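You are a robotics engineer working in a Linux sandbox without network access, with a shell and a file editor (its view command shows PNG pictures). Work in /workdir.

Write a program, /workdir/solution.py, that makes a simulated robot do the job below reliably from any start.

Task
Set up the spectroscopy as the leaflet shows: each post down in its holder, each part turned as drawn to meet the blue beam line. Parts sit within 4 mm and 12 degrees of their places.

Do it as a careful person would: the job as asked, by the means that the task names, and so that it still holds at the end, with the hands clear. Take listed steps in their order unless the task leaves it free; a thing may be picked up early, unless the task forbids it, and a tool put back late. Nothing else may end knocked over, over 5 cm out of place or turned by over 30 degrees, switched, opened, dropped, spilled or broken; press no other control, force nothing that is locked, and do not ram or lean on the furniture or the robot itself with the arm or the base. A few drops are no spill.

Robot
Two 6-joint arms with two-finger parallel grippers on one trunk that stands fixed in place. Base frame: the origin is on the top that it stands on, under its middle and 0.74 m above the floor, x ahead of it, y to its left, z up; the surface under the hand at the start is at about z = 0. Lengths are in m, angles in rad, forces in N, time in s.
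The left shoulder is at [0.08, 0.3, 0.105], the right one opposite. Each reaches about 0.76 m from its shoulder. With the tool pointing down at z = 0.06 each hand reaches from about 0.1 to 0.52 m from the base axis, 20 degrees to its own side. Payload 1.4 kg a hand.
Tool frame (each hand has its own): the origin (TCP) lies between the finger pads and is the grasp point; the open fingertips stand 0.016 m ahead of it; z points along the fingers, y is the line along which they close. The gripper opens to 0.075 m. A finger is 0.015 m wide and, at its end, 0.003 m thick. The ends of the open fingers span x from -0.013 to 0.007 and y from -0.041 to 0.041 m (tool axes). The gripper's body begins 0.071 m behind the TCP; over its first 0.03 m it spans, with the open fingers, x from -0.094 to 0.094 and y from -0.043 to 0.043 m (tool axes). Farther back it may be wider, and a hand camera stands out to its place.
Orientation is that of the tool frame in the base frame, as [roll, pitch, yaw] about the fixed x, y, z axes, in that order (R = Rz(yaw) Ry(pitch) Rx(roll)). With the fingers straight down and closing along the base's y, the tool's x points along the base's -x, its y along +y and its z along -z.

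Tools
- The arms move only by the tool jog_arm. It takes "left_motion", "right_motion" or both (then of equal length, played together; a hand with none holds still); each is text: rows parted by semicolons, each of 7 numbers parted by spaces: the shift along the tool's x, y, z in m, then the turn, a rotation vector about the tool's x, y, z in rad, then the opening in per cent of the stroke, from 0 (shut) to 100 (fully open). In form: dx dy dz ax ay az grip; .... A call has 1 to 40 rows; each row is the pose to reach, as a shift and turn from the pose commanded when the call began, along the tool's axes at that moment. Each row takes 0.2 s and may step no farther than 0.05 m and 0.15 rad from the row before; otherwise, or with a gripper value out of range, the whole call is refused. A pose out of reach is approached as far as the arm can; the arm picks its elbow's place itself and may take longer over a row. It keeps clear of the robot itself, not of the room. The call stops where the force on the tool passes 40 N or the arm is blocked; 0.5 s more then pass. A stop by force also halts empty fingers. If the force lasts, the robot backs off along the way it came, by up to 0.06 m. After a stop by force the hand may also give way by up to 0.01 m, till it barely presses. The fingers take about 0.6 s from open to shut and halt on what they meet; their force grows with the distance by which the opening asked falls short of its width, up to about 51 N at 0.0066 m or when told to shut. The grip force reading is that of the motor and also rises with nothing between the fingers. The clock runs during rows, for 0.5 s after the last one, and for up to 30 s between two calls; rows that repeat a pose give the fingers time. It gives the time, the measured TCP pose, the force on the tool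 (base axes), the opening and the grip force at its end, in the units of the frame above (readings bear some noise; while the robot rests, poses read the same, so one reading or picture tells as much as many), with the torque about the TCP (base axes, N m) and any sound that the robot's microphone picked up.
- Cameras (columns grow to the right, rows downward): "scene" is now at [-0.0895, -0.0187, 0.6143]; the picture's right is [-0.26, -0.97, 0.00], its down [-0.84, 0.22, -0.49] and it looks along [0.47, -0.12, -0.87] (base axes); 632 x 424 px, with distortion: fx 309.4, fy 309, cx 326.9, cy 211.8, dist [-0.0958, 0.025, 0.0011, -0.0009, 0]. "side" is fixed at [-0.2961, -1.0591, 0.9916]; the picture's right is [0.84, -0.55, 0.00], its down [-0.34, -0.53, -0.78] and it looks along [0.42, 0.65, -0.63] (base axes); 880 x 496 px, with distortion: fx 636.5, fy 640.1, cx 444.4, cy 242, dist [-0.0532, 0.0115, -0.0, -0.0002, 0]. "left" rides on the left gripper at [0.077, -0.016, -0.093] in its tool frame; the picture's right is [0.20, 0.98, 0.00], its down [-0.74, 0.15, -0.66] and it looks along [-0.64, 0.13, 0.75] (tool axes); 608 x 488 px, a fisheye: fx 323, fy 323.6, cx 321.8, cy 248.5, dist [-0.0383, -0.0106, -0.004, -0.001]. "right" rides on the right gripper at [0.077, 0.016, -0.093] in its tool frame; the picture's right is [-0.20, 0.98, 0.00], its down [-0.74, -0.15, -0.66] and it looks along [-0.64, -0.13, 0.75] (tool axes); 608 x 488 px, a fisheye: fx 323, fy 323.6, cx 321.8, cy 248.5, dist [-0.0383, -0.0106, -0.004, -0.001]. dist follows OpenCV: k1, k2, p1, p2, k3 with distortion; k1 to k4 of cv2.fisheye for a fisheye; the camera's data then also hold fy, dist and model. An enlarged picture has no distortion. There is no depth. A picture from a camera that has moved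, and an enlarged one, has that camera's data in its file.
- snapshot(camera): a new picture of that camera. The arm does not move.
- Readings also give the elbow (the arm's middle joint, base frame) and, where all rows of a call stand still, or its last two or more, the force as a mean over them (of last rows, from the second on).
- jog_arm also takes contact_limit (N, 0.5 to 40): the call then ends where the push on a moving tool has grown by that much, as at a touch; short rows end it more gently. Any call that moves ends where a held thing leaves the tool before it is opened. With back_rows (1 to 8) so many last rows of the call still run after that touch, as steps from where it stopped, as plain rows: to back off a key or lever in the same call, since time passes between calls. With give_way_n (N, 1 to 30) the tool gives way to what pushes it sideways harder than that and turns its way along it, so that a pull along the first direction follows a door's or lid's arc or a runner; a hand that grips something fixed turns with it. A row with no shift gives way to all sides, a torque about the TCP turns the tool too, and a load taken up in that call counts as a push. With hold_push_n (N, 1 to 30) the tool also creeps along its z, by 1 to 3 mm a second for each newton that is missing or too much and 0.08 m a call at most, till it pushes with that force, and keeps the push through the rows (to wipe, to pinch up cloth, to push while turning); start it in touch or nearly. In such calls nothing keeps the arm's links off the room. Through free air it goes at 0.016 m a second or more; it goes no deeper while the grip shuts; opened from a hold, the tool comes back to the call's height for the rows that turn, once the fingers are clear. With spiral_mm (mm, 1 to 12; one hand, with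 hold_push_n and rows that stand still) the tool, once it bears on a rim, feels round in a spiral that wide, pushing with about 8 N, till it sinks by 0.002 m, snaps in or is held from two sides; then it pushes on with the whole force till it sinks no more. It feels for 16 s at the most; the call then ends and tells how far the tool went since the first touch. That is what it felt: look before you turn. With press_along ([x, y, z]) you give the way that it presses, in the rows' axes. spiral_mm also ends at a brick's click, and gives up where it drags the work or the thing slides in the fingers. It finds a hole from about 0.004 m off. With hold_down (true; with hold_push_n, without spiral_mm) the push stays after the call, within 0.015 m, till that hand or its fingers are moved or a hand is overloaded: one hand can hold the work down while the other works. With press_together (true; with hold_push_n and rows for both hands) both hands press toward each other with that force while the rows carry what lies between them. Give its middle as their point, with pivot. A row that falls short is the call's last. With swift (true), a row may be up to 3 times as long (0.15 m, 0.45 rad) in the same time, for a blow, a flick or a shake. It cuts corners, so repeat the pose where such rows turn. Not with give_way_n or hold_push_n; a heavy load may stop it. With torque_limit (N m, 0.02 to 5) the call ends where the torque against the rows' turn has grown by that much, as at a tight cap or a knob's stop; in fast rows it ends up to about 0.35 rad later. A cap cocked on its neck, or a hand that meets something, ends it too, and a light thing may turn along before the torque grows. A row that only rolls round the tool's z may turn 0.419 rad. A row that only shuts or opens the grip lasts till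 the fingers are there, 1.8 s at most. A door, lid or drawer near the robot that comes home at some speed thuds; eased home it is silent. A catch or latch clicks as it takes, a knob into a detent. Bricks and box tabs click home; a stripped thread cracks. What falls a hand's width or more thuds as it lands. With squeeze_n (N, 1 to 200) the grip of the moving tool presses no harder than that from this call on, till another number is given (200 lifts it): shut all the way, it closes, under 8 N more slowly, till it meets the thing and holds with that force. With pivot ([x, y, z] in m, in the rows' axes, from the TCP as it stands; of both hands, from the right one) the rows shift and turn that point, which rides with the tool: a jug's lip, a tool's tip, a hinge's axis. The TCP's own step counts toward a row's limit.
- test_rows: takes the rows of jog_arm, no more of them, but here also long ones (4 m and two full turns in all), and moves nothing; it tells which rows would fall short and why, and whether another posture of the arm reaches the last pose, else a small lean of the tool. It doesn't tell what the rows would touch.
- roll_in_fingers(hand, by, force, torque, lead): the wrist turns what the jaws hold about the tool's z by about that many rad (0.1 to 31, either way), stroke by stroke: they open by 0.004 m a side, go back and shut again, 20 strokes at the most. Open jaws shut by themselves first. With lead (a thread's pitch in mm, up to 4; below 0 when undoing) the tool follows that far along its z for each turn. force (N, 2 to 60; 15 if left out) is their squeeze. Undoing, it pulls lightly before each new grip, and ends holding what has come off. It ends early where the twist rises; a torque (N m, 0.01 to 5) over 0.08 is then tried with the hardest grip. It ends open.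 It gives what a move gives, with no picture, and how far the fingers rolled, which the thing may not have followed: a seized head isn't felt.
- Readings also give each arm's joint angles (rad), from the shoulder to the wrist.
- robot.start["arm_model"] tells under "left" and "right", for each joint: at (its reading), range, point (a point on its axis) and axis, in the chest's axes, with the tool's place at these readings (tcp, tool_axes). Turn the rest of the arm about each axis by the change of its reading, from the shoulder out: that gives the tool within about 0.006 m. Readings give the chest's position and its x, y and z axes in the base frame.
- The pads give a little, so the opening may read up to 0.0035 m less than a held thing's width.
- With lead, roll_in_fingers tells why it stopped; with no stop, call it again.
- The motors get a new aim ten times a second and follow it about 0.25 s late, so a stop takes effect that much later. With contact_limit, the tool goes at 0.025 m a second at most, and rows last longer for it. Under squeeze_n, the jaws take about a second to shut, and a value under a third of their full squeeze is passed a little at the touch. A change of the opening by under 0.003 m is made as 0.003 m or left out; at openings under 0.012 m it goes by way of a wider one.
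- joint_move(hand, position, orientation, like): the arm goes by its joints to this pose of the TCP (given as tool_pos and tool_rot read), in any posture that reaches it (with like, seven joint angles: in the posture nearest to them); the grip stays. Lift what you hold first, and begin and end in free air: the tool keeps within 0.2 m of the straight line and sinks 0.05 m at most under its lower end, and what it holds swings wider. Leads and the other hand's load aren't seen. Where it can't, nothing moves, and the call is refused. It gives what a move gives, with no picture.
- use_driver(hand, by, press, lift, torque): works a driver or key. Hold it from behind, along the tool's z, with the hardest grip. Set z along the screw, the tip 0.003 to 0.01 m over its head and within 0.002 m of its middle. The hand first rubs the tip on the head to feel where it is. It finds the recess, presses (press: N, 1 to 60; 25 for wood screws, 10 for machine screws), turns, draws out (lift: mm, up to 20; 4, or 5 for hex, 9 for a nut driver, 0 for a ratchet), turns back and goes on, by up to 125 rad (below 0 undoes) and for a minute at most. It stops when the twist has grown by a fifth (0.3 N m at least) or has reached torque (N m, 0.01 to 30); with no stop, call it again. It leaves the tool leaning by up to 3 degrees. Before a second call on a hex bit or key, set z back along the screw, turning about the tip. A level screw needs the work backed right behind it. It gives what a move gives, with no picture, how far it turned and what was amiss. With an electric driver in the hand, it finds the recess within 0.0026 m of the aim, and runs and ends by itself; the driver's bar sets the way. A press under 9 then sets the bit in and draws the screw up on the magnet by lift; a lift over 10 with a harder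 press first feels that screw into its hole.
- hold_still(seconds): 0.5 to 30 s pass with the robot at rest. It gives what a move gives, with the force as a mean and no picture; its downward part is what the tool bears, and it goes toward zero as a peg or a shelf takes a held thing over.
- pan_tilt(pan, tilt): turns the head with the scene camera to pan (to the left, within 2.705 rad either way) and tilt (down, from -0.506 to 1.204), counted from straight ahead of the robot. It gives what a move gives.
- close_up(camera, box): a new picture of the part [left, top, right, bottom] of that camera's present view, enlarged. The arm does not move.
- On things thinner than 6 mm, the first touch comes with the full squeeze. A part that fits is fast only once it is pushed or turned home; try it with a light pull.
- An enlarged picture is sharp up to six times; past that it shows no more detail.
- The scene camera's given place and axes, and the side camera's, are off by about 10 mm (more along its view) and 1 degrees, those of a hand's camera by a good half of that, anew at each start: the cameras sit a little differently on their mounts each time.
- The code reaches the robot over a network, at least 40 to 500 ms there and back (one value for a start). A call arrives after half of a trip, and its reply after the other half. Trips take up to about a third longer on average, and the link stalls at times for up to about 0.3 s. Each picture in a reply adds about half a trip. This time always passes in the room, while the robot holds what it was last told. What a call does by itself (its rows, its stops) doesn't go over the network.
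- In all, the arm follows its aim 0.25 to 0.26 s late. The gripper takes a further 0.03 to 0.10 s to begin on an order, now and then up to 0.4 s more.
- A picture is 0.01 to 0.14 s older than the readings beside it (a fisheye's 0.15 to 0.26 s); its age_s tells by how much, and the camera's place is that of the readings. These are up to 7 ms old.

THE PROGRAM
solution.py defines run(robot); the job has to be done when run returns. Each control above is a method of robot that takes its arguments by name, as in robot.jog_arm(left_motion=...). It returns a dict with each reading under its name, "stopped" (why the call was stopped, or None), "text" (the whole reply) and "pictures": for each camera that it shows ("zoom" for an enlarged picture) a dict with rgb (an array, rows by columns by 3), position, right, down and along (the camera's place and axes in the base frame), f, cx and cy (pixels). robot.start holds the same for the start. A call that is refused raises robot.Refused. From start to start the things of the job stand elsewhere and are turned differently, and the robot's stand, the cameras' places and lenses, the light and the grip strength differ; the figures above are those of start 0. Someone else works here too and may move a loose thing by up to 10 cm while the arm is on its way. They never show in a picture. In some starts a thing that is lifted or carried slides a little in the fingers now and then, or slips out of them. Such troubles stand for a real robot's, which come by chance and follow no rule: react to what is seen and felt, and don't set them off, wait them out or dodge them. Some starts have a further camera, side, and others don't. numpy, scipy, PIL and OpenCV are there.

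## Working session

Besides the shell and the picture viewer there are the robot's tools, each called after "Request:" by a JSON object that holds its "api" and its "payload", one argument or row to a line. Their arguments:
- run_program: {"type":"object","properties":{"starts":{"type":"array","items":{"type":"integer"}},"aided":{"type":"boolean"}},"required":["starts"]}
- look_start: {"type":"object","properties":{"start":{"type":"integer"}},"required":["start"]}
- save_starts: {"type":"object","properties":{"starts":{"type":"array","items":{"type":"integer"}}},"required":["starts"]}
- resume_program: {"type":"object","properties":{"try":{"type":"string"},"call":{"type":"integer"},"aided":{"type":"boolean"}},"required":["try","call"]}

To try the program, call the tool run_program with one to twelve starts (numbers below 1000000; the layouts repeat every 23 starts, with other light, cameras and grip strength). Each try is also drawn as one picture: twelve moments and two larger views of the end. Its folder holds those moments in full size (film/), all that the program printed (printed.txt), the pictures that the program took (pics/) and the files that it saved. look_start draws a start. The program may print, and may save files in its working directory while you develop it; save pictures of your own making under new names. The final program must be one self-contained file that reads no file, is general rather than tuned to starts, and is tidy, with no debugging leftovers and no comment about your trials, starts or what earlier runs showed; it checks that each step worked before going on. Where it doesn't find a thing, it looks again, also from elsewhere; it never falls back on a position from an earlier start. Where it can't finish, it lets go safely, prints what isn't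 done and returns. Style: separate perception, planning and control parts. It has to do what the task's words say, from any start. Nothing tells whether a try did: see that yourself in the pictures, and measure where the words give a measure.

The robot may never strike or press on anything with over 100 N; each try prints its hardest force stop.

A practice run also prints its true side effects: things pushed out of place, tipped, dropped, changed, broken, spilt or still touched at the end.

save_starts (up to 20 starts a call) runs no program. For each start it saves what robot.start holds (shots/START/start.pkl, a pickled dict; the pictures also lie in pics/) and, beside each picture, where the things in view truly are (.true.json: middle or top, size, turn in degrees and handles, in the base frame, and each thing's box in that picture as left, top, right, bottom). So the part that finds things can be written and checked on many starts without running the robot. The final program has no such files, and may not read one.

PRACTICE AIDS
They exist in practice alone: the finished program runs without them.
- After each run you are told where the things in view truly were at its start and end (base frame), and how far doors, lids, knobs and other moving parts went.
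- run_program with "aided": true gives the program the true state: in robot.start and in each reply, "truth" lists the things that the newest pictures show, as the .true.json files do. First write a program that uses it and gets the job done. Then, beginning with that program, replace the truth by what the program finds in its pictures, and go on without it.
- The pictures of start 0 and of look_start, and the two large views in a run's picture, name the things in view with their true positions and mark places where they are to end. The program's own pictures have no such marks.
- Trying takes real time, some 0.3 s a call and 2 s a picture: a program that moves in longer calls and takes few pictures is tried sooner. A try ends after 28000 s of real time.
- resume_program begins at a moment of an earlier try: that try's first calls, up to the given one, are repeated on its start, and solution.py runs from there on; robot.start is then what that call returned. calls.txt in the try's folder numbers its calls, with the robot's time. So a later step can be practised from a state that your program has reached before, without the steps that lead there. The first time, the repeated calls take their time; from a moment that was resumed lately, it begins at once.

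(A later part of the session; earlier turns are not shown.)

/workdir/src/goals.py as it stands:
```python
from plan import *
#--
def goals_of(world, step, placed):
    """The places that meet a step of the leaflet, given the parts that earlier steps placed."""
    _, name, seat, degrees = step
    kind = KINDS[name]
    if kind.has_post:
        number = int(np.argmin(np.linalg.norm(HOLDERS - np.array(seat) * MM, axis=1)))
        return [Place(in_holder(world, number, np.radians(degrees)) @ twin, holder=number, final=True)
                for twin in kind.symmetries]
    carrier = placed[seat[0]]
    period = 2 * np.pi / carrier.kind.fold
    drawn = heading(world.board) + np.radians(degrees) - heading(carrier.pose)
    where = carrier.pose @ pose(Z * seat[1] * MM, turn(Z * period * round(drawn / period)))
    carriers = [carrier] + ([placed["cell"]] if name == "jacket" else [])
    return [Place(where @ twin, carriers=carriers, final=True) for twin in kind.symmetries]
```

```bash
cd /workdir; cat src/parts.py src/body.py src/calib.py src/space.py
```

```text
from shape import *
#--
# ======================================================================
# The kit: shapes in mm, with the origin under the middle, z up and the front toward +y
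# ======================================================================

SIGNS = (-1, 1)


def post(length):
    return rod(2, (0, 0), (0, length), 6.35, "steel", (0.8, 0))


def square(half_x, half_y, z):
    return [(-half_x, -half_y, z), (half_x, -half_y, z), (half_x, half_y, z), (-half_x, half_y, z)]


def mirror_shape():
    pieces = [post(53), block((-22, 22), (-6.9, 6.9), (53, 69.2), "red", 2),
              block((5.8, 22), (-6.9, 6.9), (53, 97), "red", 2),
              block((-20.4, 20.4), (11.5, 20.4), (54.6, 95.4), "red", 2),
              rod(1, (0, 75), (20.4, 24.4), 14.1, "black")]
    for s in SIGNS:
        pieces += [rod(1, (14 * s, 75 + 14 * s), (-20.5, 11.5), 2.8, "steel", sides=16),
                   rod(1, (14 * s, 75 + 14 * s), (-30.3, -20.5), 7.2, "steel", sides=16)]
    return Shape(pieces, [outline(circle(1, (0, 75), 24.4, 11.5), Y)])


def cube_table_shape():
    wall = [(x, s * y, z) for s in SIGNS for x, y, z in
            ((16, 14, 65), (16, 14, 70), (15, 15, 65), (15, 15, 70), (10.4, 10.4, 65), (10.4, 10.4, 68.8),
             (11.4, 11.4, 70))]
    floor = [corner for z in (55.4, 65) for corner in square(16, 14, z) + square(14, 16, z)]
    walls = [solid(np.round(np.array(wall) @ turn(Z * k * np.pi / 2), 6), "purple") for k in range(4)]
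    return Shape([post(55.4), solid(floor, "purple")] + walls)


def detector_shape():
    return Shape([post(56.7), block((-18, 18), (-10.8, 10.8), (56.7, 93.8), "green", 1),
                  rod(2, (0, 0), (93.8, 105), 5, "steel", sides=16), rod(1, (0, 75), (10.8, 16.2), 12.2, "steel")],
                 [outline(circle(1, (0, 75), 16.2, 5), Y)])


def collimator_shape():
    return Shape([post(58), block((-17, 17), (-5.9, 5.9), (58, 92), "blue", 1.1),
                  rod(1, (0, 75), (-14, 15.9), 6.1, "steel", sides=16),
                  rod(1, (0, 75), (-24.2, -14), 4.6, "green", sides=16)])


def waveplate_shape():
    return Shape([post(52), block((-8, 8), (-6, 6), (52, 55), "black"), rod(1, (0, 75), (-6, 6), 21, "gold", sides=32),
                  rod(1, (0, 75), (-7.5, 7.5), 18.25, "gold")],
                 [outline(circle(1, (0, 75), 7.5 * s, 9), s * Y) for s in SIGNS])


def iris_shape():
    return Shape([post(56.8), block((-7, 7), (-5, 5), (56.8, 60), "black"),
                  rod(1, (0, 75.2), (-5, 5), 17, "black", sides=32), rod(2, (0, 0), (91, 101), 2, "steel", sides=16)],
                 [outline(circle(1, (0, 75.2), 5 * s, 11), s * Y) for s in SIGNS])


def cradle_shape():
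    pieces = [post(55.9), block((-43, 43), (-18, 18), (55.9, 60.5), "steel")]
    for s in SIGNS:
        pieces.append(block(sorted((40 * s, 43 * s)), (-18, 18), (60.5, 70.9), "steel"))
        pieces += [solid([(s * x, t * y, z) for x in (27.2, 38.1)
                          for y, z in ((4.4, 60.5), (14.3, 70.6), (18.5, 66.4), (12.6, 60.5))], "steel") for t in SIGNS]
    return Shape(pieces)


def jacket_shape():
    walls = [block((-26.5, 26.5), sorted((17.5 * s, 13.4 * s)), (0, 31.5), "orange") for s in SIGNS]
    return Shape([block((-26.5, 26.5), (-17.5, 17.5), (27.2, 31.5), "orange")] + walls,
                 [outline(square(21.5, 13.2, 31.5), Z)])


def cell_shape():
    bands = [rod(0, (0, 12.5), sorted((18.2 * s, 24 * s)), 12.55, "gold") for s in SIGNS]
    return Shape([rod(0, (0, 12.5), (-37.5, 37.5), 12.4, "glass")] + bands)


def cube_shape():
    line = [(9.4 * s + 0.6 * t, -9.4 * s + 0.6 * t, z) for s in SIGNS for t in SIGNS for z in (19.9, 20.2)]
    return Shape([block((-10, 10), (-10, 10), (0, 20), "glass"), solid(line, "black")], spacing=1.2 * MM)


class Kind:
    """A kind of part. Each grip is (point between the pads, closing axis, width, cost)."""

    def __init__(self, name, shape, paint, fold, grips, squeeze=200, has_post=True, stands=True, rests=None):
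        self.name, self.shape, self.paint, self.fold = name, shape, paint, fold
        self.squeeze, self.has_post, self.stands = squeeze, has_post, stands
        self.grips = [(np.array(point) * MM, axis, width * MM, cost) for point, axis, width, cost in grips]
        self.symmetries = [pose(rotation=turn(Z * k * 2 * np.pi / fold)) for k in range(fold)]
        self.usual_rests = rests or [np.eye(3)]
        self.other_rests = []
        for rest in shape.resting_turns() if name != "cell" else [turn(Y * np.pi / 2)]:
            if all(rest[2] @ (other @ twin[:3, :3])[2] < 0.97
                   for other in self.usual_rests + self.other_rests for twin in self.symmetries):
                self.other_rests.append(rest)


def make_kinds():
    by_post = [((0, 0, 43), axis, 12.7, 3) for axis in unit([X, Y, X + Y, X - Y])]
    mirror_grips = [((17, -4.95, 92), Y, 50.7, 0.5), ((18.3, -4.95, 93.3), Y, 50.7, 1.0), ((15, 6.75, 65), Y, 27.3, 0.8),
                    ((0, 0, 64), X, 44, 0.2), ((0, 17, 88), X, 40.8, 0), ((0, 16, 75), X, 40.8, 0.2)]
    cell_grips = [((0, 0, 12.5), turn(X * roll) @ Y, 25, abs(roll)) for roll in (0, -0.3, 0.3, -0.6, 0.6)]
    cradle_grips = [((0, 0, 58), turn(X * roll) @ Y, 36, 6 * abs(roll)) for roll in (0, -0.25, 0.25)]
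    kinds = [
        Kind("mirror", mirror_shape(), "red", 1, mirror_grips, stands=False,
             rests=[turn(-Y * np.pi / 2), np.eye(3), turn(-X * np.pi / 2)]),
        Kind("cradle", cradle_shape(), None, 2, cradle_grips + by_post),
        Kind("cube table", cube_table_shape(), "purple", 4, [((0, 0, 62), axis, 32, 0) for axis in (X, Y)]),
        Kind("detector", detector_shape(), "green", 1,
             [((0, 0, 82), X, 36, 0), ((0, 0, 72), X, 36, 0.2), ((0, 2.7, 81), Y, 27, 1.5)] + by_post),
        Kind("iris", iris_shape(), "black", 2, [((0, 0, 87), Y, 10, 0), ((0, 0, 75), X, 34, 0.8)] + by_post),
        Kind("waveplate", waveplate_shape(), "gold", 2, [((0, 0, 87), Y, 15, 0), ((0, 0, 75), X, 42, 0.8)] + by_post),
        Kind("collimator", collimator_shape(), "blue", 1,
             [((0, 0, 80), X, 34, 0)] + [((13 * s, 0, 86), Y, 11.8, 0.8) for s in SIGNS] + by_post),
        Kind("cube", cube_shape(), None, 2, [((0, 0, 15.5), axis, 20, 0) for axis in (X, Y)], 15, has_post=False),
        Kind("cell", cell_shape(), "gold", 2, cell_grips, 12, has_post=False),
        Kind("jacket", jacket_shape(), "orange", 2, [((0, 0, 24), Y, 35, 0), ((0, 0, 27), X, 53, 1.5)], 20,
             has_post=False)]
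    return {kind.name: kind for kind in kinds}


KINDS = make_kinds()

# The breadboard, with x to the right and y to the top of the leaflet's view from above.
BOARD_TOP, HOLDER_TOP, HOLDER_FLOOR = 22.7 * MM, 55.7 * MM, 25.7 * MM
DOTS = np.array([(x, y, 23) for x in np.arange(-137.5, 140, 25) for y in np.arange(-100, 101, 25)]) * MM

# The leaflet's steps in order: name, kind, then either the holder or the part that takes it with the
# height on it, and the turn in degrees that takes the kind's front (+y) to where it is drawn.
STEPS = [("end mirror", "mirror", (-128, 72), -90), ("cradle", "cradle", (-42, 72), 0),
         ("cube table", "cube table", (42, 72), 0), ("back mirror", "mirror", (121, 88), 135),
         ("front mirror", "mirror", (121, -88), 45), ("detector", "detector", (42, 0), 0),
         ("cube", "cube", ("cube table", 65), 0), ("cell", "cell", ("cradle", 61.2), 0),
         ("iris", "iris", (38, -72), 90), ("waveplate", "waveplate", (-38, -72), 90),
         ("collimator", "collimator", (-115, -72), -90), ("jacket", "jacket", ("cradle", 60.5), 0)]
HOLDERS = np.array([seat for _, kind, seat, _ in STEPS if KINDS[kind].has_post]) * MM

PLATE = Shape([block((-150, 150), (-112.5, 112.5), (10, 22.7), "grey")], spacing=8 * MM)
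HOLDER = Shape([rod(2, (0, 0), (22.7, 55.7), 12, "black")], spacing=4 * MM)
BOARD = Shape(PLATE.pieces + [rod(2, seat / MM, (22.7, 55.7), 12, "black", sides=12) for seat in HOLDERS],
              spacing=5 * MM)
STANDS = [Shape([block((-x, x), (-y, y), (0, z), "black")], spacing=spacing * MM)
          for x, y, z, spacing in ((68, 103, 26, 6), (66, 60, 26, 6), (28, 19, 12, 3))]
LEAN = turn(Y * np.radians(28))
LEAFLET = Shape([solid([LEAN @ (x, y, z) for x in (0, 2) for y in (-210, 210) for z in (1, 302)], "grey")],
                [outline([LEAN @ corner for corner in ((0, -y, 7), (0, y, 7), (0, y, z), (0, -y, z))], LEAN @ -X)
                 for y, z in ((202, 140), (67.5, 271))], spacing=12 * MM)


class Thing:
    """A shape at a pose. It hides from a camera what lies within its halo."""

    def __init__(self, shape, where, kind=None, halo=0.8 * MM):
        self.shape, self.pose, self.kind, self.halo = shape, where, kind, halo
        self.information = np.zeros((6, 6))

    @property
    def centre(self):
        return apply(self.pose, self.shape.middle)

    def clouds(self):
        return [apply(self.pose, corners) for corners, _ in self.shape.pieces]
from parts import *
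from kin import *
#--
# ======================================================================
# The robot's body: the hand in its tool frame, and balls that cover an arm
# ======================================================================

STROKE = 75 * MM
PAD = np.array([-2, 0, 7]) * MM
# Sections of a finger in mm: z, the x of its slanted edge, its inner and its outer y.
FINGER_SECTIONS = np.array([(15.5, -5.3, 0, 2.5), (-11.7, -29, 1.1, 7.45), (-50, -63, 2.8, 23.7), (-71, -70, 3, 26)])
FINGER_FRONT = 6.6


def finger_pieces(sign, opening=0.0):
    sections = [[(x, sign * (y + opening / MM / 2), z) for x in (far, FINGER_FRONT) for y in (inner, outer)]
                for z, far, inner, outer in FINGER_SECTIONS]
    return [solid(a + b, "black") for a, b in zip(sections, sections[1:])]


def finger_points():
    points = []
    for z in (15.5, 11, 6, 0, -6, -12, -21, -31, -41, -51, -61, -71):
        far, inner, outer = (np.interp(-z, -FINGER_SECTIONS[:, 0], column) for column in FINGER_SECTIONS.T[1:])
        count = int((FINGER_FRONT - far) / (7 - 0.15 * z)) + 2
        points += [(x, y, z) for x in np.linspace(far, FINGER_FRONT, count) for y in (inner, outer)]
    return np.array(points) * MM


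FINGERS = {sign: Shape(finger_pieces(sign), spacing=10 * MM) for sign in SIGNS}
FINGER_POINTS = finger_points()
PALM = Shape([block((-94, 9), (-64, 64), (-101, -62), "black")], spacing=20 * MM)
PALM_BALLS = np.array([(x, y, -86, 17) for x in np.linspace(-80, -7, 5) for y in np.linspace(-31, 31, 4)]
                      + [(-44, 0, -120, 38), (-44, 0, -160, 40)]) * MM


def hand_balls(opening, camera):
    """Rows of (x, y, z, radius) that cover a hand whose camera sits at the given pose."""
    fingers = np.concatenate([(FINGER_POINTS + Y * opening / 2) * (1, sign, 1) for sign in SIGNS])
    lens = camera[:3, 3] - 8 * MM * camera[:3, 2]
    stalk = [(*(lens + share * (np.array([0, 0, -0.125]) - lens)), 11 * MM) for share in (0.3, 0.55, 0.8)]
    slides = [(x, sign * (opening / 2 + 0.014), -0.076, 0.014) for x in np.linspace(-0.083, -0.005, 5) for sign in SIGNS]
    return np.r_[np.c_[fingers, np.zeros(len(fingers))], slides, PALM_BALLS, stalk, [(*lens, 23 * MM)]]


def hand_blockers(tool, opening):
    """Shapes and poses of the pieces of a hand that its own camera sees."""
    return [(FINGERS[sign], tool @ pose(Y * sign * opening / 2)) for sign in SIGNS] + [(PALM, tool)]


def arm_balls(chain, q):
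    """Balls (..., n, 4) that cover the links from the shoulder to the wrist."""
    joints = chain.skeleton(q)
    shoulder, elbow, bend, wrist = (joints[..., k, :] for k in range(4))
    normal = unit(np.cross(Z, shoulder - chain.base))
    crank = elbow - 0.058 * np.cross(normal, unit(bend - elbow))
    centres = ([shoulder + share * (elbow - shoulder) for share in np.linspace(0.15, 1, 7)]
               + [crank + share * (bend - crank) for share in np.linspace(0.1, 1, 7)]
               + [wrist, wrist - 0.055 * np.cross(normal, unit(wrist - bend))])
    radii = np.array([42, 40, 40, 40, 42, 46, 52, 50, 44, 40, 40, 40, 42, 46, 42, 42]) * MM
    centres = np.stack(centres, -2)
    return np.concatenate([centres, np.broadcast_to(radii[:, None], centres.shape[:-1] + (1,))], -1)


def moved_balls(tools, balls):
    """Balls of the tool frame at the tool poses (..., 4, 4)."""
    centres = balls[:, :3] @ np.swapaxes(tools[..., :3, :3], -1, -2) + tools[..., None, :3, 3]
    return np.concatenate([centres, np.broadcast_to(balls[:, 3:], centres.shape[:-1] + (1,))], -1)


# What stands fixed: the head's pole, and each arm's foot with its plate.
POLE_BALLS = np.array([(0.01 - 0.3 * z, 0, z, 0.048 if z < 0.12 else 0.035) for z in np.arange(0.02, 0.45, 0.035)]
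                      + [(-0.13, 0, z, 0.09) for z in (0.5, 0.56, 0.62)])
ARM_FOOT = Shape([block((-38, 38), (-102, 102), (0, 8), "black"), rod(2, (0, 0), (0, 65), 42, "black", sides=8),
                  rod(2, (0, 0), (65, 145), 58, "black", sides=8)], spacing=20 * MM)
FOOT_HULL = Shape([(np.r_[ARM_FOOT.pieces[0][0], ARM_FOOT.pieces[1][0]], "black"), ARM_FOOT.pieces[2]], spacing=20 * MM)
from world import *
#--
# ======================================================================
# Perception, part 5: calibrating the cameras and the arms on the board's dots
# ======================================================================

# Corners of a finger's outline as its camera sees it, in mm, y counted from the pad.
FINGER_OUTLINE = np.array([(6.5, 22.8, -48.5), (6.7, 7.45, -12.4), (6.7, 2.5, 14.8), (5.9, 0, 14.8), (-6, -0.3, 13.3),
                           (-45.4, 1.9, -30.9)]) * MM


def calibrate_head(views, board):
    """Gives the error of the scene camera's mount and the board's pose, or None."""
    for reach in (9 * MM, 4 * MM):
        sightings = [(view, *fit) for view in views if (fit := fit_dots(view, board, reach))]
        if not sightings:
            return None

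        def misses(x):
            flat = pose((*x[6:8], 0), turn(Z * x[8]))
            return np.concatenate([x[:6] / 0.012] + [
                pose_error(view.stated @ nudge(x) @ local, flat, middle) / np.repeat([0.5 * MM, 0.003], 3)
                for view, local, middle in sightings])

        x = least_squares(misses, np.r_[np.zeros(6), board[:2, 3], heading(board)], loss="soft_l1").x
        board = pose((*x[6:8], 0), turn(Z * x[8]))
        for view in views:
            view.pose = view.stated @ nudge(x)
    return nudge(x), board


def camera_from_fingers(views, opening, stated):
    """The pose of a hand's camera in the frame of its fingers, from their dark outline."""
    picture = np.percentile([view.rgb.mean(2) for view in views], 75, axis=0).astype(np.float32)
    picture = cv2.GaussianBlur(np.log(picture + 15), (0, 0), 0.8)
    lines = [np.linspace(a, b, 2 * count + 1)[1::2]
             for a, b, count in zip(FINGER_OUTLINE, FINGER_OUTLINE[1:], (16, 12, 3, 3, 24))]
    ahead = np.concatenate([line + 0.01 * (line[-1] - line[0]) for line in lines])
    both = np.array([np.concatenate([(points + Y * opening / 2) * (1, sign, 1) for sign in SIGNS])
                     for points in (np.concatenate(lines), ahead)])

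    def outline_at(x):
        pixels = views[0].pixels(apply(inverse(stated @ nudge(x)), both))
        return pixels[0], unit(pixels[1] - pixels[0])[:, ::-1] * (1, -1) * np.repeat([1, -1], len(ahead))[:, None]

    def contrast(x):
        pixels, outward = outline_at(x)
        return np.tanh(3 * (sample(picture, pixels + 4 * outward) - sample(picture, pixels - 4 * outward))).sum()

    x = max((np.r_[shift * MM, 0, 0, 0] for shift in np.mgrid[-12:13:2, -12:13:2, -21:22:3].reshape(3, -1).T),
            key=contrast)
    for reach in (8, 6, 4, 3, 2, 2):
        pixels, outward = outline_at(x)
        steps = np.arange(-reach - 1, reach + 1.1, 0.5)
        profile = sample(picture, pixels[:, None] + steps[:, None] * outward[:, None])
        rise = np.maximum(profile[:, 2:] - profile[:, :-2], 0)
        offset = rise ** 3 @ steps[1:-1] / ((rise ** 3).sum(1) + 1e-9)
        weight = 2 * ramp(rise.max(1), 0, 0.15) / np.hypot(1, 3 * offset / reach)
        x = least_squares(lambda v: np.r_[weight * (((outline_at(v)[0] - pixels) * outward).sum(1) - offset),
                                          v / 0.006], x, x_scale=0.01).x
    return stated @ nudge(x)


class ArmModel:
    """Where the fingers and the camera of an arm truly are, given its joint readings.

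    Its errors are a pose of the foot, joint offsets and a pose of the tool."""

    SPREADS = np.r_[[0.008] * 3, [0.015] * 3, [0.03] * 6, [1.2 * MM] * 3, [0.006] * 3]

    def __init__(self, chain, sign):
        self.chain, self.errors, self.sightings = chain, np.zeros(18), []
        axes = np.array([(0.203 * sign, 0.979, 0), (-0.7386, 0.1535 * sign, -0.6565), (-0.6428, 0.1332 * sign, 0.7544)])
        place = np.array([77.4, -16.2 * sign, -93.6]) * MM
        self.camera = self.stated_camera = pose(place, Rotation.from_matrix(axes.T).as_matrix())

    def tool(self, q, errors=None):
        x = self.errors if errors is None else errors
        return nudge(x[:6]) @ self.chain.forward(q + x[6:12]) @ nudge(x[12:])

    def solve(self, tools):
        """Joint readings at which the fingers are at these poses, and their margin to the limits."""
        x = self.errors
        return self.chain.solve(inverse(nudge(x[:6])) @ tools @ inverse(nudge(x[12:])), x[6:12])

    def learn(self, q, camera, point):
        """Takes in the camera's true pose, as found from dots round a point."""
        self.sightings.append((q, camera, apply(inverse(camera), point)))
        q, cameras, points = (np.array(column) for column in zip(*self.sightings[-60:]))
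        spread = 0.5 * MM + 0.002 * np.linalg.norm(points, axis=1, keepdims=True)

        def misses(x):
            model = self.tool(q, x) @ self.camera
            shift = ((model - cameras)[:, :3, :3] @ points[..., None])[..., 0] + (model - cameras)[:, :3, 3]
            twist = np.cross(cameras[:, :3, :3], model[:, :3, :3], axis=1).sum(2) / 2
            return np.r_[x / self.SPREADS, np.c_[shift / spread, twist / (2 * spread)].ravel()]

        self.errors = least_squares(misses, self.errors, x_scale=self.SPREADS, loss="soft_l1", f_scale=2.5,
                                    max_nfev=10).x
from arm import *
#--
# ======================================================================
# Planning, part 1: free space and paths
# ======================================================================

PARK = np.array([0, -0.8, 1.85, 0.55, 1.57, -1.3])
ROOMY = 25 * MM
ABOVE_ALL = 0.13


class Space:
    """What one arm has to keep clear of, with the other arm parked."""

    def __init__(self, world, arm, other, ignored=(), carriers=()):
        self.arm, self.carriers, self.feet = arm, carriers, [arm.chain.base, other.chain.base]
        self.things = world.things(but=[*ignored, arm.held, *world.feet])
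        self.others = np.r_[POLE_BALLS, other.balls(PARK)]
        places = np.array([thing.centre for thing in world.parts + world.stands] + [(0.52, 0, 0)])
        self.low = np.array([-0.45, min(-0.52, places[:, 1].min() - 0.19)])
        self.high = np.array([max(0.66, places[:, 0].max() + 0.07), max(0.52, places[:, 1].max() + 0.19)])

    def room(self, balls):
        """Clearance, up to ROOMY, of each set of balls (sets, balls, 4). Gaps to what bears a part count more."""
        centres, radii = balls[..., :3].reshape(-1, 3), balls[..., 3].ravel()
        room = np.minimum(centres[:, :2] - self.low, self.high - centres[:, :2]).min(1) + ROOMY / 2
        room = np.minimum(np.minimum(room - radii, 2.5 * (centres[:, 2] - radii)), ROOMY)
        squares, low, high = (centres ** 2).sum(1), centres.min(0) - radii.max(), centres.max(0) + radii.max()
        for thing in self.things:
            centre, reach = thing.centre, thing.shape.radius + ROOMY
            if np.all((centre + reach > low) & (centre - reach < high)):
                near = np.flatnonzero(squares - 2 * centres @ centre + centre @ centre < (reach + radii) ** 2)
                gaps = thing.shape.distances(apply(inverse(thing.pose), centres[near])) - radii[near]
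                room[near] = np.minimum(room[near], gaps * (4 if thing in self.carriers else 1))
        return room.reshape(balls.shape[:2]).min(1)

    def gaps(self, q, opening, load=None):
        """At joint angles (n, 6): the gaps to things, to the robot itself and to the table's top.

        A load is given as points in the tool frame."""
        balls = hand_balls(opening, self.arm.model.camera)
        outer = np.r_[balls[balls[:, 3] > 0], balls[balls[:, 3] == 0][::9]]
        if load is not None:
            load = np.c_[load, np.full(len(load), 1.5 * MM)]
            balls, outer = np.r_[balls, load], np.r_[outer, load[:18]]
        tools = self.arm.correction @ self.arm.model.tool(q)
        hand, outer, links = moved_balls(tools, balls), moved_balls(tools, outer), arm_balls(self.arm.chain, q)
        own = [ball_gaps(np.concatenate([outer, links], 1), self.others), ball_gaps(outer, links[:, :6]) + 5 * MM]
        own += [(FOOT_HULL.depths(outer[..., :3] - foot).min(-1) - outer[..., 3]).min(1) for foot in self.feet]
        return np.array([np.minimum(self.room(hand), self.room(links)), np.min(own, axis=0),
                         (hand[..., 2] - hand[..., 3]).min(1)])

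    def clearance(self, q, opening, load=None):
        return self.gaps(q, opening, load)[:2].min(0)

    def raised(self, q, height):
        """Joint angles with the arm swung up at the shoulder."""
        reach = np.linalg.norm((self.arm.chain.forward(q)[:3, 3] - self.arm.chain.base)[:2])
        return q - np.eye(6)[1] * height / max(reach, 0.25)

    def hoisted(self, q, height, outward=0.0):
        """Joint angles with the wrist higher, the hand leaning no more than it has to."""
        chain, tool = self.arm.chain, self.arm.chain.forward(q)
        shift = Z * height + outward * unit((tool[:3, 3] - chain.base) * (1, 1, 0))
        return np.clip(chain.solve(shifted(tool, shift))[0], chain.limits[:, 0] + 0.06, chain.limits[:, 1] - 0.06)

    def detours(self, start, goal, random):
        """Lists of joint angles to go by, the short and plain ones first."""
        heights = (0, 0.05), (0.05, 0), (0.05, 0.05), (0.04, 0.1), (0.1, 0.04), (0.1, 0.1), (0.15, 0.15), (0.22, 0.22)
        plain = [[]] + [[lift(start, a), lift(goal, b)] for lift in (self.raised, self.hoisted) for a, b in heights]
        yield from sorted(plain, key=lambda vias: np.abs(np.diff([start, *vias, goal], axis=0)).max(1).sum())
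        limits, model = self.arm.chain.limits, self.arm.model
        for k in range(160):
            ends = []
            for q in (start, goal):
                height, backed = random.uniform(0.02, 0.2), model.solve(model.tool(q) @ pose(-Z * random.uniform(0, 0.07)))
                ends.append([backed[0]] * int(backed[1] > 0.03 and k % 3 == 0))
                q = ends[-1][0] if ends[-1] else q
                ends[-1].append(self.hoisted(q, height, random.normal() * 0.05) if random.random() < 0.6
                                else self.raised(q, height))
            middle = ((ends[0][-1] + ends[1][-1]) / 2 if k % 2 else PARK) + random.normal(size=6) * 0.35
            yield ends[0] + [np.clip(middle, limits[:, 0] + 0.1, limits[:, 1] - 0.1)] * (k % 4 != 0) + ends[1][::-1]

    def route(self, goal, random):
        """Corners of a free path to the given joint angles, above all loose parts except near its ends."""
        arm = self.arm
        load = None if arm.held is None else apply(arm.hold, arm.held.shape.hull_points)
        opening, ends = max(arm.opening, arm.width), np.array([arm.aim, goal])
        end_gaps, end_places = self.gaps(ends, opening, load), arm.model.tool(ends)[:, None, :3, 3]
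        best, best_lack = None, np.inf
        for number, vias in enumerate(self.detours(*ends, random)):
            corners = np.array([arm.aim, *vias, goal])
            path = np.concatenate([np.linspace(a, b, int(np.abs(b - a).max() / 0.04) + 4)
                                   for a, b in zip(corners, corners[1:])])
            tools = arm.model.tool(path)
            margins = arm.model.solve(tools)[1]
            if margins.min() < min(0.04, *margins[[0, -1]]) - 0.005:
                continue
            away = tools[:, :3, 3] - end_places
            far, aside = np.linalg.norm(away, axis=2), np.linalg.norm(away[..., :2], axis=2)
            wanted = (end_gaps[..., None] - MM + np.array([0.15 * far, 0.15 * far, 0.9 * aside - 0.01])).min(1)
            lacks = np.minimum(wanted, [[18 * MM], [30 * MM], [ABOVE_ALL]]) - self.gaps(path, opening, load)
            lack = (lacks.max(1) * (1, 0.5, 0.12)).max()
            if lack < best_lack and (lack > 10 * MM or arm.permits(path)):
                best, best_lack = corners[1:], lack
            if best_lack <= (0.5 * MM if number < 16 else 4 * MM):
                break
        trace('route', number, best_lack)
        if best_lack > 10 * MM:
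            raise Trouble("no free path")
        return best

    def viewpoints(self, target, distances, count, random):
        """Joint angles, far apart, from which the hand's camera sees a point of the table."""
        arm, size = self.arm, 6000
        chain, offset = arm.chain, target - arm.chain.base
        q = random.uniform((-0.8, -0.7, 0.5, 1.9, 0.95, -1.9), (0.8, 1.1, 2.4, 3.4, 2.2, 1.9), (size, 6))
        q[:, 0] += chain.sense * np.arctan2(offset[1], max(offset[0], 0.1))
        q[:, 3] -= q[:, 1] + q[:, 2]
        tools = arm.model.tool(q)
        cameras = tools @ arm.model.camera
        sight = target - cameras[:, :3, 3]
        distance, local = np.linalg.norm(sight, axis=1), (unit(sight)[:, None] @ cameras[:, :3, :3])[:, 0]
        cost = (np.linalg.norm(local - (0, -0.2, 0.98), axis=1) * 2 + unit(sight)[:, 2]
                + 8 * np.abs(distance - np.clip(distance, *distances)))
        cost[arm.model.solve(tools)[1] < 0.1] = np.inf
        order = np.argsort(cost)[:600]
        order = order[np.all(self.gaps(q[order], STROKE).T > (20 * MM, 35 * MM, ABOVE_ALL + 0.02), axis=1)][:60]
        chosen = list(order[:1])
        while 0 < len(chosen) < min(count, len(order)):
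            apart = np.linalg.norm((q[order, None] - q[chosen]) * (2, 1.5, 1.5, 1.5, 1.5, 0.5), axis=2).min(1)
            chosen.append(order[np.argmax(apart - cost[order])])
        return list(q[chosen])


def ball_gaps(balls, others):
    """Least gap between each set of balls (sets, n, 4) and other balls, one set of them or one for each."""
    a, b = balls[..., :3], others[..., :3]
    squares = (a * a).sum(-1)[..., None] + (b * b).sum(-1)[..., None, :] - 2 * a @ np.swapaxes(b, -1, -2)
    return (np.sqrt(np.abs(squares)) - balls[:, :, None, 3] - others[..., None, :, 3]).min((1, 2))
```

```bash
cd /workdir; cat src/scout.py; head -c 3000 runs/016_start46/log.txt; cat dev/tracer.py dev/exp_survey.py dev/wrapper.py
```

```text
from goals import *
#--
# ======================================================================
# Control: moving about, and looking
# ======================================================================

HEAD_SWEEP = ((0.0, 0.0), (0.5, 0.32), (0.9, 0.64), (-0.5, -0.32), (-0.9, -0.64))
SEEN = 0.22


class Scout:
    """Takes the arms and the head round to build up and correct the picture of the table."""

    def __init__(self, robot):
        self.robot, self.head_error = robot, np.eye(4)
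        self.arms = [Arm(robot, side) for side in ("left", "right")]
        self.world = World([arm.chain.base for arm in self.arms])
        self.random = np.random.default_rng(1)

    def other(self, arm):
        return self.arms[self.arms[0] is arm]

    def space(self, arm, ignored=(), carriers=()):
        return Space(self.world, arm, self.other(arm), ignored, carriers)

    def go(self, arm, q, carriers=()):
        """Takes an arm to the joint angles by a free path, with the other arm out of the way."""
        if q is not PARK:
            self.park(self.other(arm))
        for _ in range(3):
            if arm.travel(self.space(arm, carriers=carriers).route(q, self.random), calm=q is not PARK):
                arm.correction = np.eye(4)
                return
            arm.check_hold()
        raise Trouble("the arm was stopped on its way")

    def park(self, arm):
        if np.abs(arm.q - PARK).max() > 0.15:
            self.go(arm, PARK)

    def head_picture(self, points=None):
        """The scene camera's whole view, or the part of it that shows the points, enlarged."""
        if points is None:
            view = self.head_view = View(self.robot.snapshot(camera="scene")["pictures"]["scene"])
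        else:
            pixels, size = self.head_view.project(points), np.array(self.head_view.size)
            half = size * np.clip((np.ptp(pixels, axis=0) / size).max(), 1 / 6, 0.99) / 2
            middle = np.clip((pixels.min(0) + pixels.max(0)) / 2, half, size - half)
            box = [int(value) for value in np.r_[middle - half, middle + half]]
            view = View(self.robot.close_up(camera="scene", box=box)["pictures"]["zoom"])
        view.pose = view.stated @ self.head_error
        return view

    def head_standpoint(self, area=TABLE_AREA):
        """Whole and enlarged views of an area from the head, with the robot's own parts that block them."""
        for arm in self.arms:
            self.park(arm)
        views, corners = [], np.array([(a * 0.13, b * 0.19, z) for a in SIGNS for b in SIGNS for z in (0, 0.1)])
        for pan, y in HEAD_SWEEP:
            if area[1][0] - 0.16 < y < area[1][1] + 0.16:
                self.robot.pan_tilt(pan=pan, tilt=1.0)
                views.append(self.head_picture())
                views += [self.head_picture(corners + (x, y, 0)) for x in (0.12, 0.34, 0.56)
                          if area[0][0] - 0.12 < x < area[0][1] + 0.12]
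        return views, [np.concatenate([POLE_BALLS[:9]] + [arm.balls() for arm in self.arms])]

    def hand_standpoint(self, arm, view):
        return [view], arm.fingers() + [np.r_[POLE_BALLS, self.other(arm).balls(), arm_balls(arm.chain, arm.q)[:12]]]

    def find_board(self, views, blockers, area=((0.1, 0.52), (-0.48, 0.48))):
        score, board = find_fixture(views, BOARD, "black", spins(60), area, 9 * MM, blockers, 0.02)
        if score < 0.25:
            raise Trouble("the breadboard was not found")
        return board

    def survey(self):
        """Finds the board, calibrates the cameras and the arms on it, and finds everything else."""
        for arm in self.arms:
            for corners in ([arm.q - np.eye(6)[1] * 0.5, PARK], [PARK], [PARK]):
                if arm.travel(corners, calm=False):
                    break
        head = views, blockers = self.head_standpoint()
        calibration = calibrate_head(views, self.find_board(views[::4], blockers))
        if calibration is None:
            raise Trouble("the breadboard's dots were not found")
        self.head_error, board = calibration
        self.world.put_board(board)
        find_fixtures(self.world, views, blockers[0])
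        find_missing(self.world, [head], [head], 0)
        standpoints = [head]
        for arm in sorted(self.arms, key=lambda arm: -np.linalg.norm(arm.chain.base - board[:3, 3])):
            standpoints += self.calibrate(arm)
        self.search(standpoints)
        self.world.trodden = [part.centre[:2] for part in self.world.parts]

    def calibrate(self, arm):
        """Looks at the board from several postures to learn the errors of an arm and its camera."""
        world, shots = self.world, []
        for _ in range(3):
            postures = self.space(arm).viewpoints(world.board[:3, 3], (0.22, 0.32), 6, self.random)
            while postures:
                self.go(arm, postures.pop(np.argmin(np.abs(np.array(postures) - arm.q).max(1))))
                shots.append((arm.look(), arm.q))
            arm.model.camera = camera_from_fingers([shot[0] for shot in shots], arm.width, arm.model.stated_camera)
            arm.model.sightings = []
            for view, q in shots:
                view.pose = arm.model.tool(q) @ arm.model.camera
                turns = [world.board[:3, :3] @ turn(Z * angle) for angle in np.arange(-0.15, 0.16, 0.05)]
                score, seen = find_fixture([view], BOARD, "black", turns, area_round(world.board[:3, 3], 0.055),
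                                           8 * MM, arm.fingers(arm.model.tool(q)), 0.06)
                fit = fit_dots(view, seen) if score > 0.15 else None
                trace('calshot', score, fit)
                if fit:
                    arm.model.learn(q, world.board @ inverse(fit[0]), apply(world.board, fit[1]))
            if len(arm.model.sightings) >= 4:
                break
        else:
            raise Trouble(f"the {arm.side} arm could not be calibrated")
        trace('calibrated', arm)
        for view, q in shots:
            view.pose = arm.model.tool(q) @ arm.model.camera
        return [([view], arm.fingers(arm.model.tool(q)) + [np.r_[POLE_BALLS, self.other(arm).balls(PARK)]]) for view, q in shots]

    def search(self, standpoints, near=None):
        """Looks for the missing parts, from more and more places and in more and more ways."""
        world = self.world
        spots = [(arm, arm.chain.base + (x, out * np.sign(arm.chain.base[1]), 0.03))
                 for arm in sorted(self.arms, key=lambda arm: -np.abs(arm.q - PARK).max())
                 for x, out in ((0.12, 0.0), (0.1, 0.2), (0.45, 0.15), (0.48, -0.15))]
        if near is not None:
            spots = [(min(self.arms, key=lambda arm: np.linalg.norm(arm.chain.base - near)), near)] + spots
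        for thoroughness in (0, 1):
            find_missing(world, standpoints[:1], standpoints, thoroughness)
        for arm, spot in spots:
            if not missing_kinds(world):
                break
            for q in self.space(arm).viewpoints(spot, (0.2, 0.3), 2, self.random):
                self.go(arm, q)
                standpoints.append(self.hand_standpoint(arm, arm.look()))
            for thoroughness in (0, 1):
                find_missing(world, standpoints[-2:], standpoints, thoroughness, area_round(spot, 0.2))
        find_missing(world, standpoints[:1] + standpoints[:0:-2], standpoints, 2)
        trace('world', self, standpoints)

    def look(self, arm, point, learning=False):
        """A picture from the hand. Dots of the board near the point correct the hand's pose."""
        view, board = arm.look(), self.world.board
        if np.linalg.norm((point - board[:3, 3])[:2]) < 0.2:
            fit = fit_dots(view, board, 6 * MM, 5, (3 * MM, 0.004))
            if fit:
                camera = board @ inverse(fit[0])
                if learning:
                    arm.model.learn(arm.q, camera, apply(board, fit[1]))
                trace('dots', arm, camera, point)
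                arm.correction = camera @ inverse(arm.model.tool(arm.q) @ arm.model.camera)
                view.pose = camera
            view.on_board = bool(fit)
        return view

    def update(self, arm, view, part, shift):
        """Fits a part anew in a picture from the hand; failing that, seeks it nearby. Gives its score."""
        world = self.world
        blockers = self.hand_standpoint(arm, view)[1] + ([arm.held] if arm.held else [])
        score, in_sight, again = refit(view, part, world.things(but=[part, arm.held]) + blockers, shift)
        if score < 0.4:
            world.parts.remove(part)
            for thoroughness in (0, 1):
                finds = search_parts(world, [view], part.kind, 1, blockers, area_round(part.centre, 0.12), thoroughness)
                if finds and finds[0][0] > max(1.2 * score, 0.3):
                    score, again = finds[0]
                if score > 0.3:
                    break
            world.parts.append(part)
        trace('update', view, part, again, score, in_sight)
        if score > SEEN:
            part.pose, part.information = again.pose, again.information
        return score
[   2    5]    mv l 22 d 335.0 err [-3.5  1.2  1.2] [ 0.1 -0.1  0.4] F [0.7 1.  1.3] w 74.9   
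[   5   10]    mv r 21 d 400.6 err [-1.9  2.  -0.5] [-0.  -0.1  0.6] F [-0.6 -1.7  1.7] w 74.9   
[  30   10]   cand mirror 0 0.52 0.00 [ 364.2 -288.9   22.1]
[  30   10]   cand mirror 0 0.48 0.00 [ 156.4 -455.3   22.3]
[  30   10]   cand mirror 0 0.45 0.00 [454.4 284.9  21.9]
[  30   10]   cand mirror 0 0.11 0.00 [ 294.7 -269.6   43.9]
[  30   10]   cand cube table 0 0.66 0.00 [212.1 142.9  34.8]
[  31   10]   cand detector 0 0.60 0.00 [ 582.9 -427.5   52.4]
[  31   10]   cand waveplate 0 0.64 0.00 [ 78.7 179.9  47.5]
[  31   10]   cand waveplate 0 0.29 0.00 [  12.9 -804.6   48.1]
[  31   10]   cand waveplate 0 0.11 0.00 [ 408.9 -477.2   73.9]
[  32   10]   cand collimator 0 0.57 0.00 [326.5 296.8  45.9]
[  32   10]   cand cell 0 0.50 0.00 [ 362.4 -620.4   12.3]
[  32   10]   cand cell 0 0.19 0.00 [ 519.9 -290.2   12.5]
[  33   10]   cand jacket 0 0.70 0.00 [ 485.8 -543.2   14.9]
[  33   10]   cand jacket 0 0.22 0.00 [-83.6 306.   15.6]
[  35   10]   cand cradle 0 0.55 0.00 [565.5 144.5  35.9]
[  35   10]   cand cradle 0 0.25 0.00 [ 535.4 -179.9   35.5]
[  35   10]   cand cradle 0 0.25 0.00 [511.2  44.8  39.7]
[  36   10]   cand iris 0 0.22 0.00 [309.8  73.4  55. ]
[  36   10]   cand iris 0 0.09 0.00 [445.4 486.3  50.6]
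[  36   10]   cand iris 0 0.09 0.00 [488.6 518.6  50.5]
[  37   10]   cand cube 0 0.56 0.00 [ 296.6 -523.1   10.2]
[  37   10]   cand cube 0 0.19 0.00 [488.8 324.8   9.7]
[  46   39]    mv l 26 d 498.5 err [ 0.1 -1.2 -0.8] [ 0.   0.2 -0.4] F [ 1.1 -2.9  2.2] w 74.9   
[  49   42]    mv l 15 d 49.5 err [-0.5 -0.1 -0.4] [ 0.1  0.1 -0.1] F [ 0.2 -0.3  1.9] w 74.9   
[  50   42]    refused (row 38: joint 6 at its end (1 is at the shoulder); short by 0.006 m and 2.845 rad; anothe
[  51   42]    refused (row 36: joint 6 at its end (1 is at the shoulder); short by 0.004 m and 2.897 rad; anothe
[  51   42]    refused (row 35: joint 6 at its end (1 is at the shoulder); short by 0.005 m and 2.862 rad; anothe
[  51   42]    refused (row 36: joint 6 at its end (1 is at the shoulder); short by 0.005 m and 2.88 rad; another
[  51   42]    refused (row 33: joint 6 at its end (1 is at the shoulder); short by 0.005 m and 2.88 rad; another
[  52   42]    refused (row 35: joint 6 at its end (1 is at the shoulder); short by 0.004 m and 2.862 rad; anothe
[  52   42]    refused (row 36: joint 6 at its end (1 is at the shoulder); short by 0.006 m and 2.81 rad; another
[  52   42]    refused (row 34: joint 6 at its end (1 is at the shoulder); short by 0.004 m and 2.862 rad; anothe
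[  52   42]    refused (row 34: joint 6 at its end (1 is at the shoulder); short by 0.006 m and 2.845 rad; anothe
[  52   42]    refused (row 34: joint 6 at its end (1 is at the shoulder); short by 0.004 m and 2.862 rad; anothe
[  53   42]    refused (row 35: joint 6 at its end (1 is at the shoulder); short by 0.006 m and 2.845 rad; anothe
[  53   42]    refused (row 34: joint 6 at i"""dev logging behind the trace() hook; the log goes to log.txt in the run's folder"""
import time,pickle,os
from job import *
np.set_printoptions(precision=1,suppress=True,linewidth=200)
T0=time.time(); F=open('log.txt','w'); N=[0]; CLOCK=[0]; MOVES=[]
def log(*a): print('[%4.0f %4.0f]'%(time.time()-T0,CLOCK[0]),*a,file=F,flush=True)
def e6(e): return '%s %s'%(e[:3]*1e3,np.degrees(e[3:]))
def packed(view): p=view.__dict__; return {k:(cv2.imencode('.png',p[k])[1] if k=='rgb' else p[k]) for k in('rgb','size','focal','centre','lens','dist','stated','pose')}
def shot(view,things,tag,extra=None):
    N[0]+=1; name='v%03d_%s'%(N[0],tag.replace(' ',''))
    p=view.__dict__; pickle.dump(({k:(cv2.imencode('.png',p[k])[1] if k=='rgb' else p[k]) for k in('rgb','size','focal','centre','lens','dist','stated','pose')},[(k,w) for k,w in things],extra),open(name+'.pkl','wb')); return name
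def dump_world(s,name):
    W=s.world; pickle.dump(dict(board=W.board,stands=[(STANDS.index(t.shape),t.pose) for t in W.stands],leaflet=[t.pose for t in W.leaflet],parts=[(p.kind.name,p.pose) for p in W.parts],models=[(a.model.errors,a.model.camera) for a in s.arms]),open(name,'wb'))
def hook(tag,*a):
    if tag=='move':
        arm,path,leads,r=a; start=arm.aim; pressing=False; arm.force=np.array(r[arm.side+'_force']); CLOCK[0]=r.get('time',0); want=arm.chain.forward(path[-1]); e=pose_error(arm.chain.forward(arm.q),want,np.zeros(3))
        MOVES.append((arm.side,start,arm.lead,np.array(path),np.array(leads),arm.q.copy(),arm.held is not None,arm.force,arm.width))
        bad=r['stopped'] or 'out of reach' in r['text']
        log('   mv',arm.side[0],len(path),'d %.1f'%(gap(arm.chain.forward(start),want)[0]*1e3),'err',e6(e),'F',arm.force,'w %.1f'%(arm.width*1e3),'P' if pressing else '',('!! %s | %s'%(r['stopped'],[l for l in r['text'].split('\n') if 'reach' in l or 'stop' in l.lower()])) if bad else '',[l for l in r['text'].split('\n') if 'sound' in l.lower() or 'heard' in l] or '')
    elif tag=='cand': log('  cand',a[0],a[1],'%.2f %.2f'%a[2:4],a[4].centre*1e3)
    elif tag=='calshot': log('  calshot %.2f'%a[0],a[1] is not None)
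    elif tag=='calibrated':
        m=a[0].model; log('calibrated',a[0].side,m.errors*1e3,(m.camera-m.stated_camera)[:3,3]*1e3)
        log('    res',np.array([np.linalg.norm(pose_error(m.tool(q)@m.camera,c,p)[:3]) for q,c,p in m.sightings])*1e3)
    elif tag=='world':
        s=a[0]
        if os.environ.get('STANDPOINTS'): pickle.dump([([packed(v) for v in vs],[b if not isinstance(b,Thing) else (1 if b.shape is FINGERS[1] else -1,b.pose) for b in bs]) for vs,bs in a[1]],open('standpoints.pkl','wb'))
        dump_world(s,'world%d.pkl'%N[0]); log('world',len(s.world.stands),len(s.world.leaflet),[(k.name,c) for k,c in missing_kinds(s.world)])
        for p in s.world.parts: log('    ',p.kind.name,p.centre*1e3,p.pose[2,:3],round(np.degrees(heading(p.pose))))
    elif tag=='dots': arm,cam,point=a; log('  dots',e6(pose_error(cam,arm.tool@arm.model.camera,apply(inverse(cam),point))))
    elif tag=='update':
        v,p,g,sc,ins=a; log('  update',p.kind.name,'%.2f sight %.2f'%(sc,ins),e6(pose_error(g.pose,p.pose,p.shape.middle)),'at',g.centre*1e3,shot(v,[(p.kind.name,g.pose)],p.kind.name))
    elif tag=='closed': arm,p,g,t=a; log(' closed',p.kind.name,'width %.1f of %.1f'%(arm.width*1e3,g.width*1e3),e6(pose_error(arm.tool,t,PAD)))
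    elif tag=='inhand':
        arm,v,w,f,sc=a; log('  inhand %.2f %.2f'%(f,sc),e6(pose_error(inverse(arm.tool)@w,arm.hold,arm.held.shape.middle)),shot(v,[(arm.held.kind.name,w)],'held',(arm.tool,arm.width,arm.hold)))
    elif tag=='down': log(' down to %.1f'%(a[1]*1e3),e6(a[2]),'F',a[0].force)
    elif tag=='plan':
        from t6 import describe
        log('PLAN',a[0][0],'%.1f'%a[1][0],', '.join(map(describe,a[1][1])))
    elif tag=='permits':
        if 'short' in a[0]: log('   refused',a[0][a[0].index('('):][:90])
    elif tag=='route':
        if a[1]>.001 or a[0]>16: log('   route',a[0],'lack %.1f'%(a[1]*1e3))
    elif tag=='calshot_': pass
    else: log(tag,*a)
HOOK[0]=hook
def finish(): pickle.dump(MOVES,open('moves.pkl','wb'))
import os; os.environ['OMP_NUM_THREADS']=os.environ['OPENBLAS_NUM_THREADS']='1'; os.environ['STANDPOINTS']='1'
import sys; sys.path[:0]=['/workdir/dev','/workdir/src']
import tracer, job, numpy as np
def run(robot):
    s=job.Scout(robot)
    try:
        s.survey()
        arm=max(s.arms,key=lambda a:np.abs(a.q-job.PARK).max()); q0=arm.q.copy(); lag=[]
        for sg in (1,-1,1):
            arm.travel([q0+sg*np.array([.06,-.04,-.04,.04,.06,.06])-np.eye(6)[1]*.1],calm=False); arm.send(arm.aim[None],arm.lead[None]); a=arm.q; c=arm.aim+arm.lead
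            arm.aim,arm.lead=c,np.zeros(6); arm.follow([c]); tracer.log('LAG',(arm.q-a)*1e3*sg*(1,-1,-1,1,1,1))
    finally: tracer.finish()
import os; os.environ['OMP_NUM_THREADS']=os.environ['OPENBLAS_NUM_THREADS']='1'
import sys; sys.path[:0]=['/workdir/dev','/workdir/src']
import tracer, job, builtins
def run(robot):
    job.print=lambda *a:(builtins.print(*a),tracer.log('PRINT',*a))
    try: job.run(robot)
    finally: tracer.finish()
```

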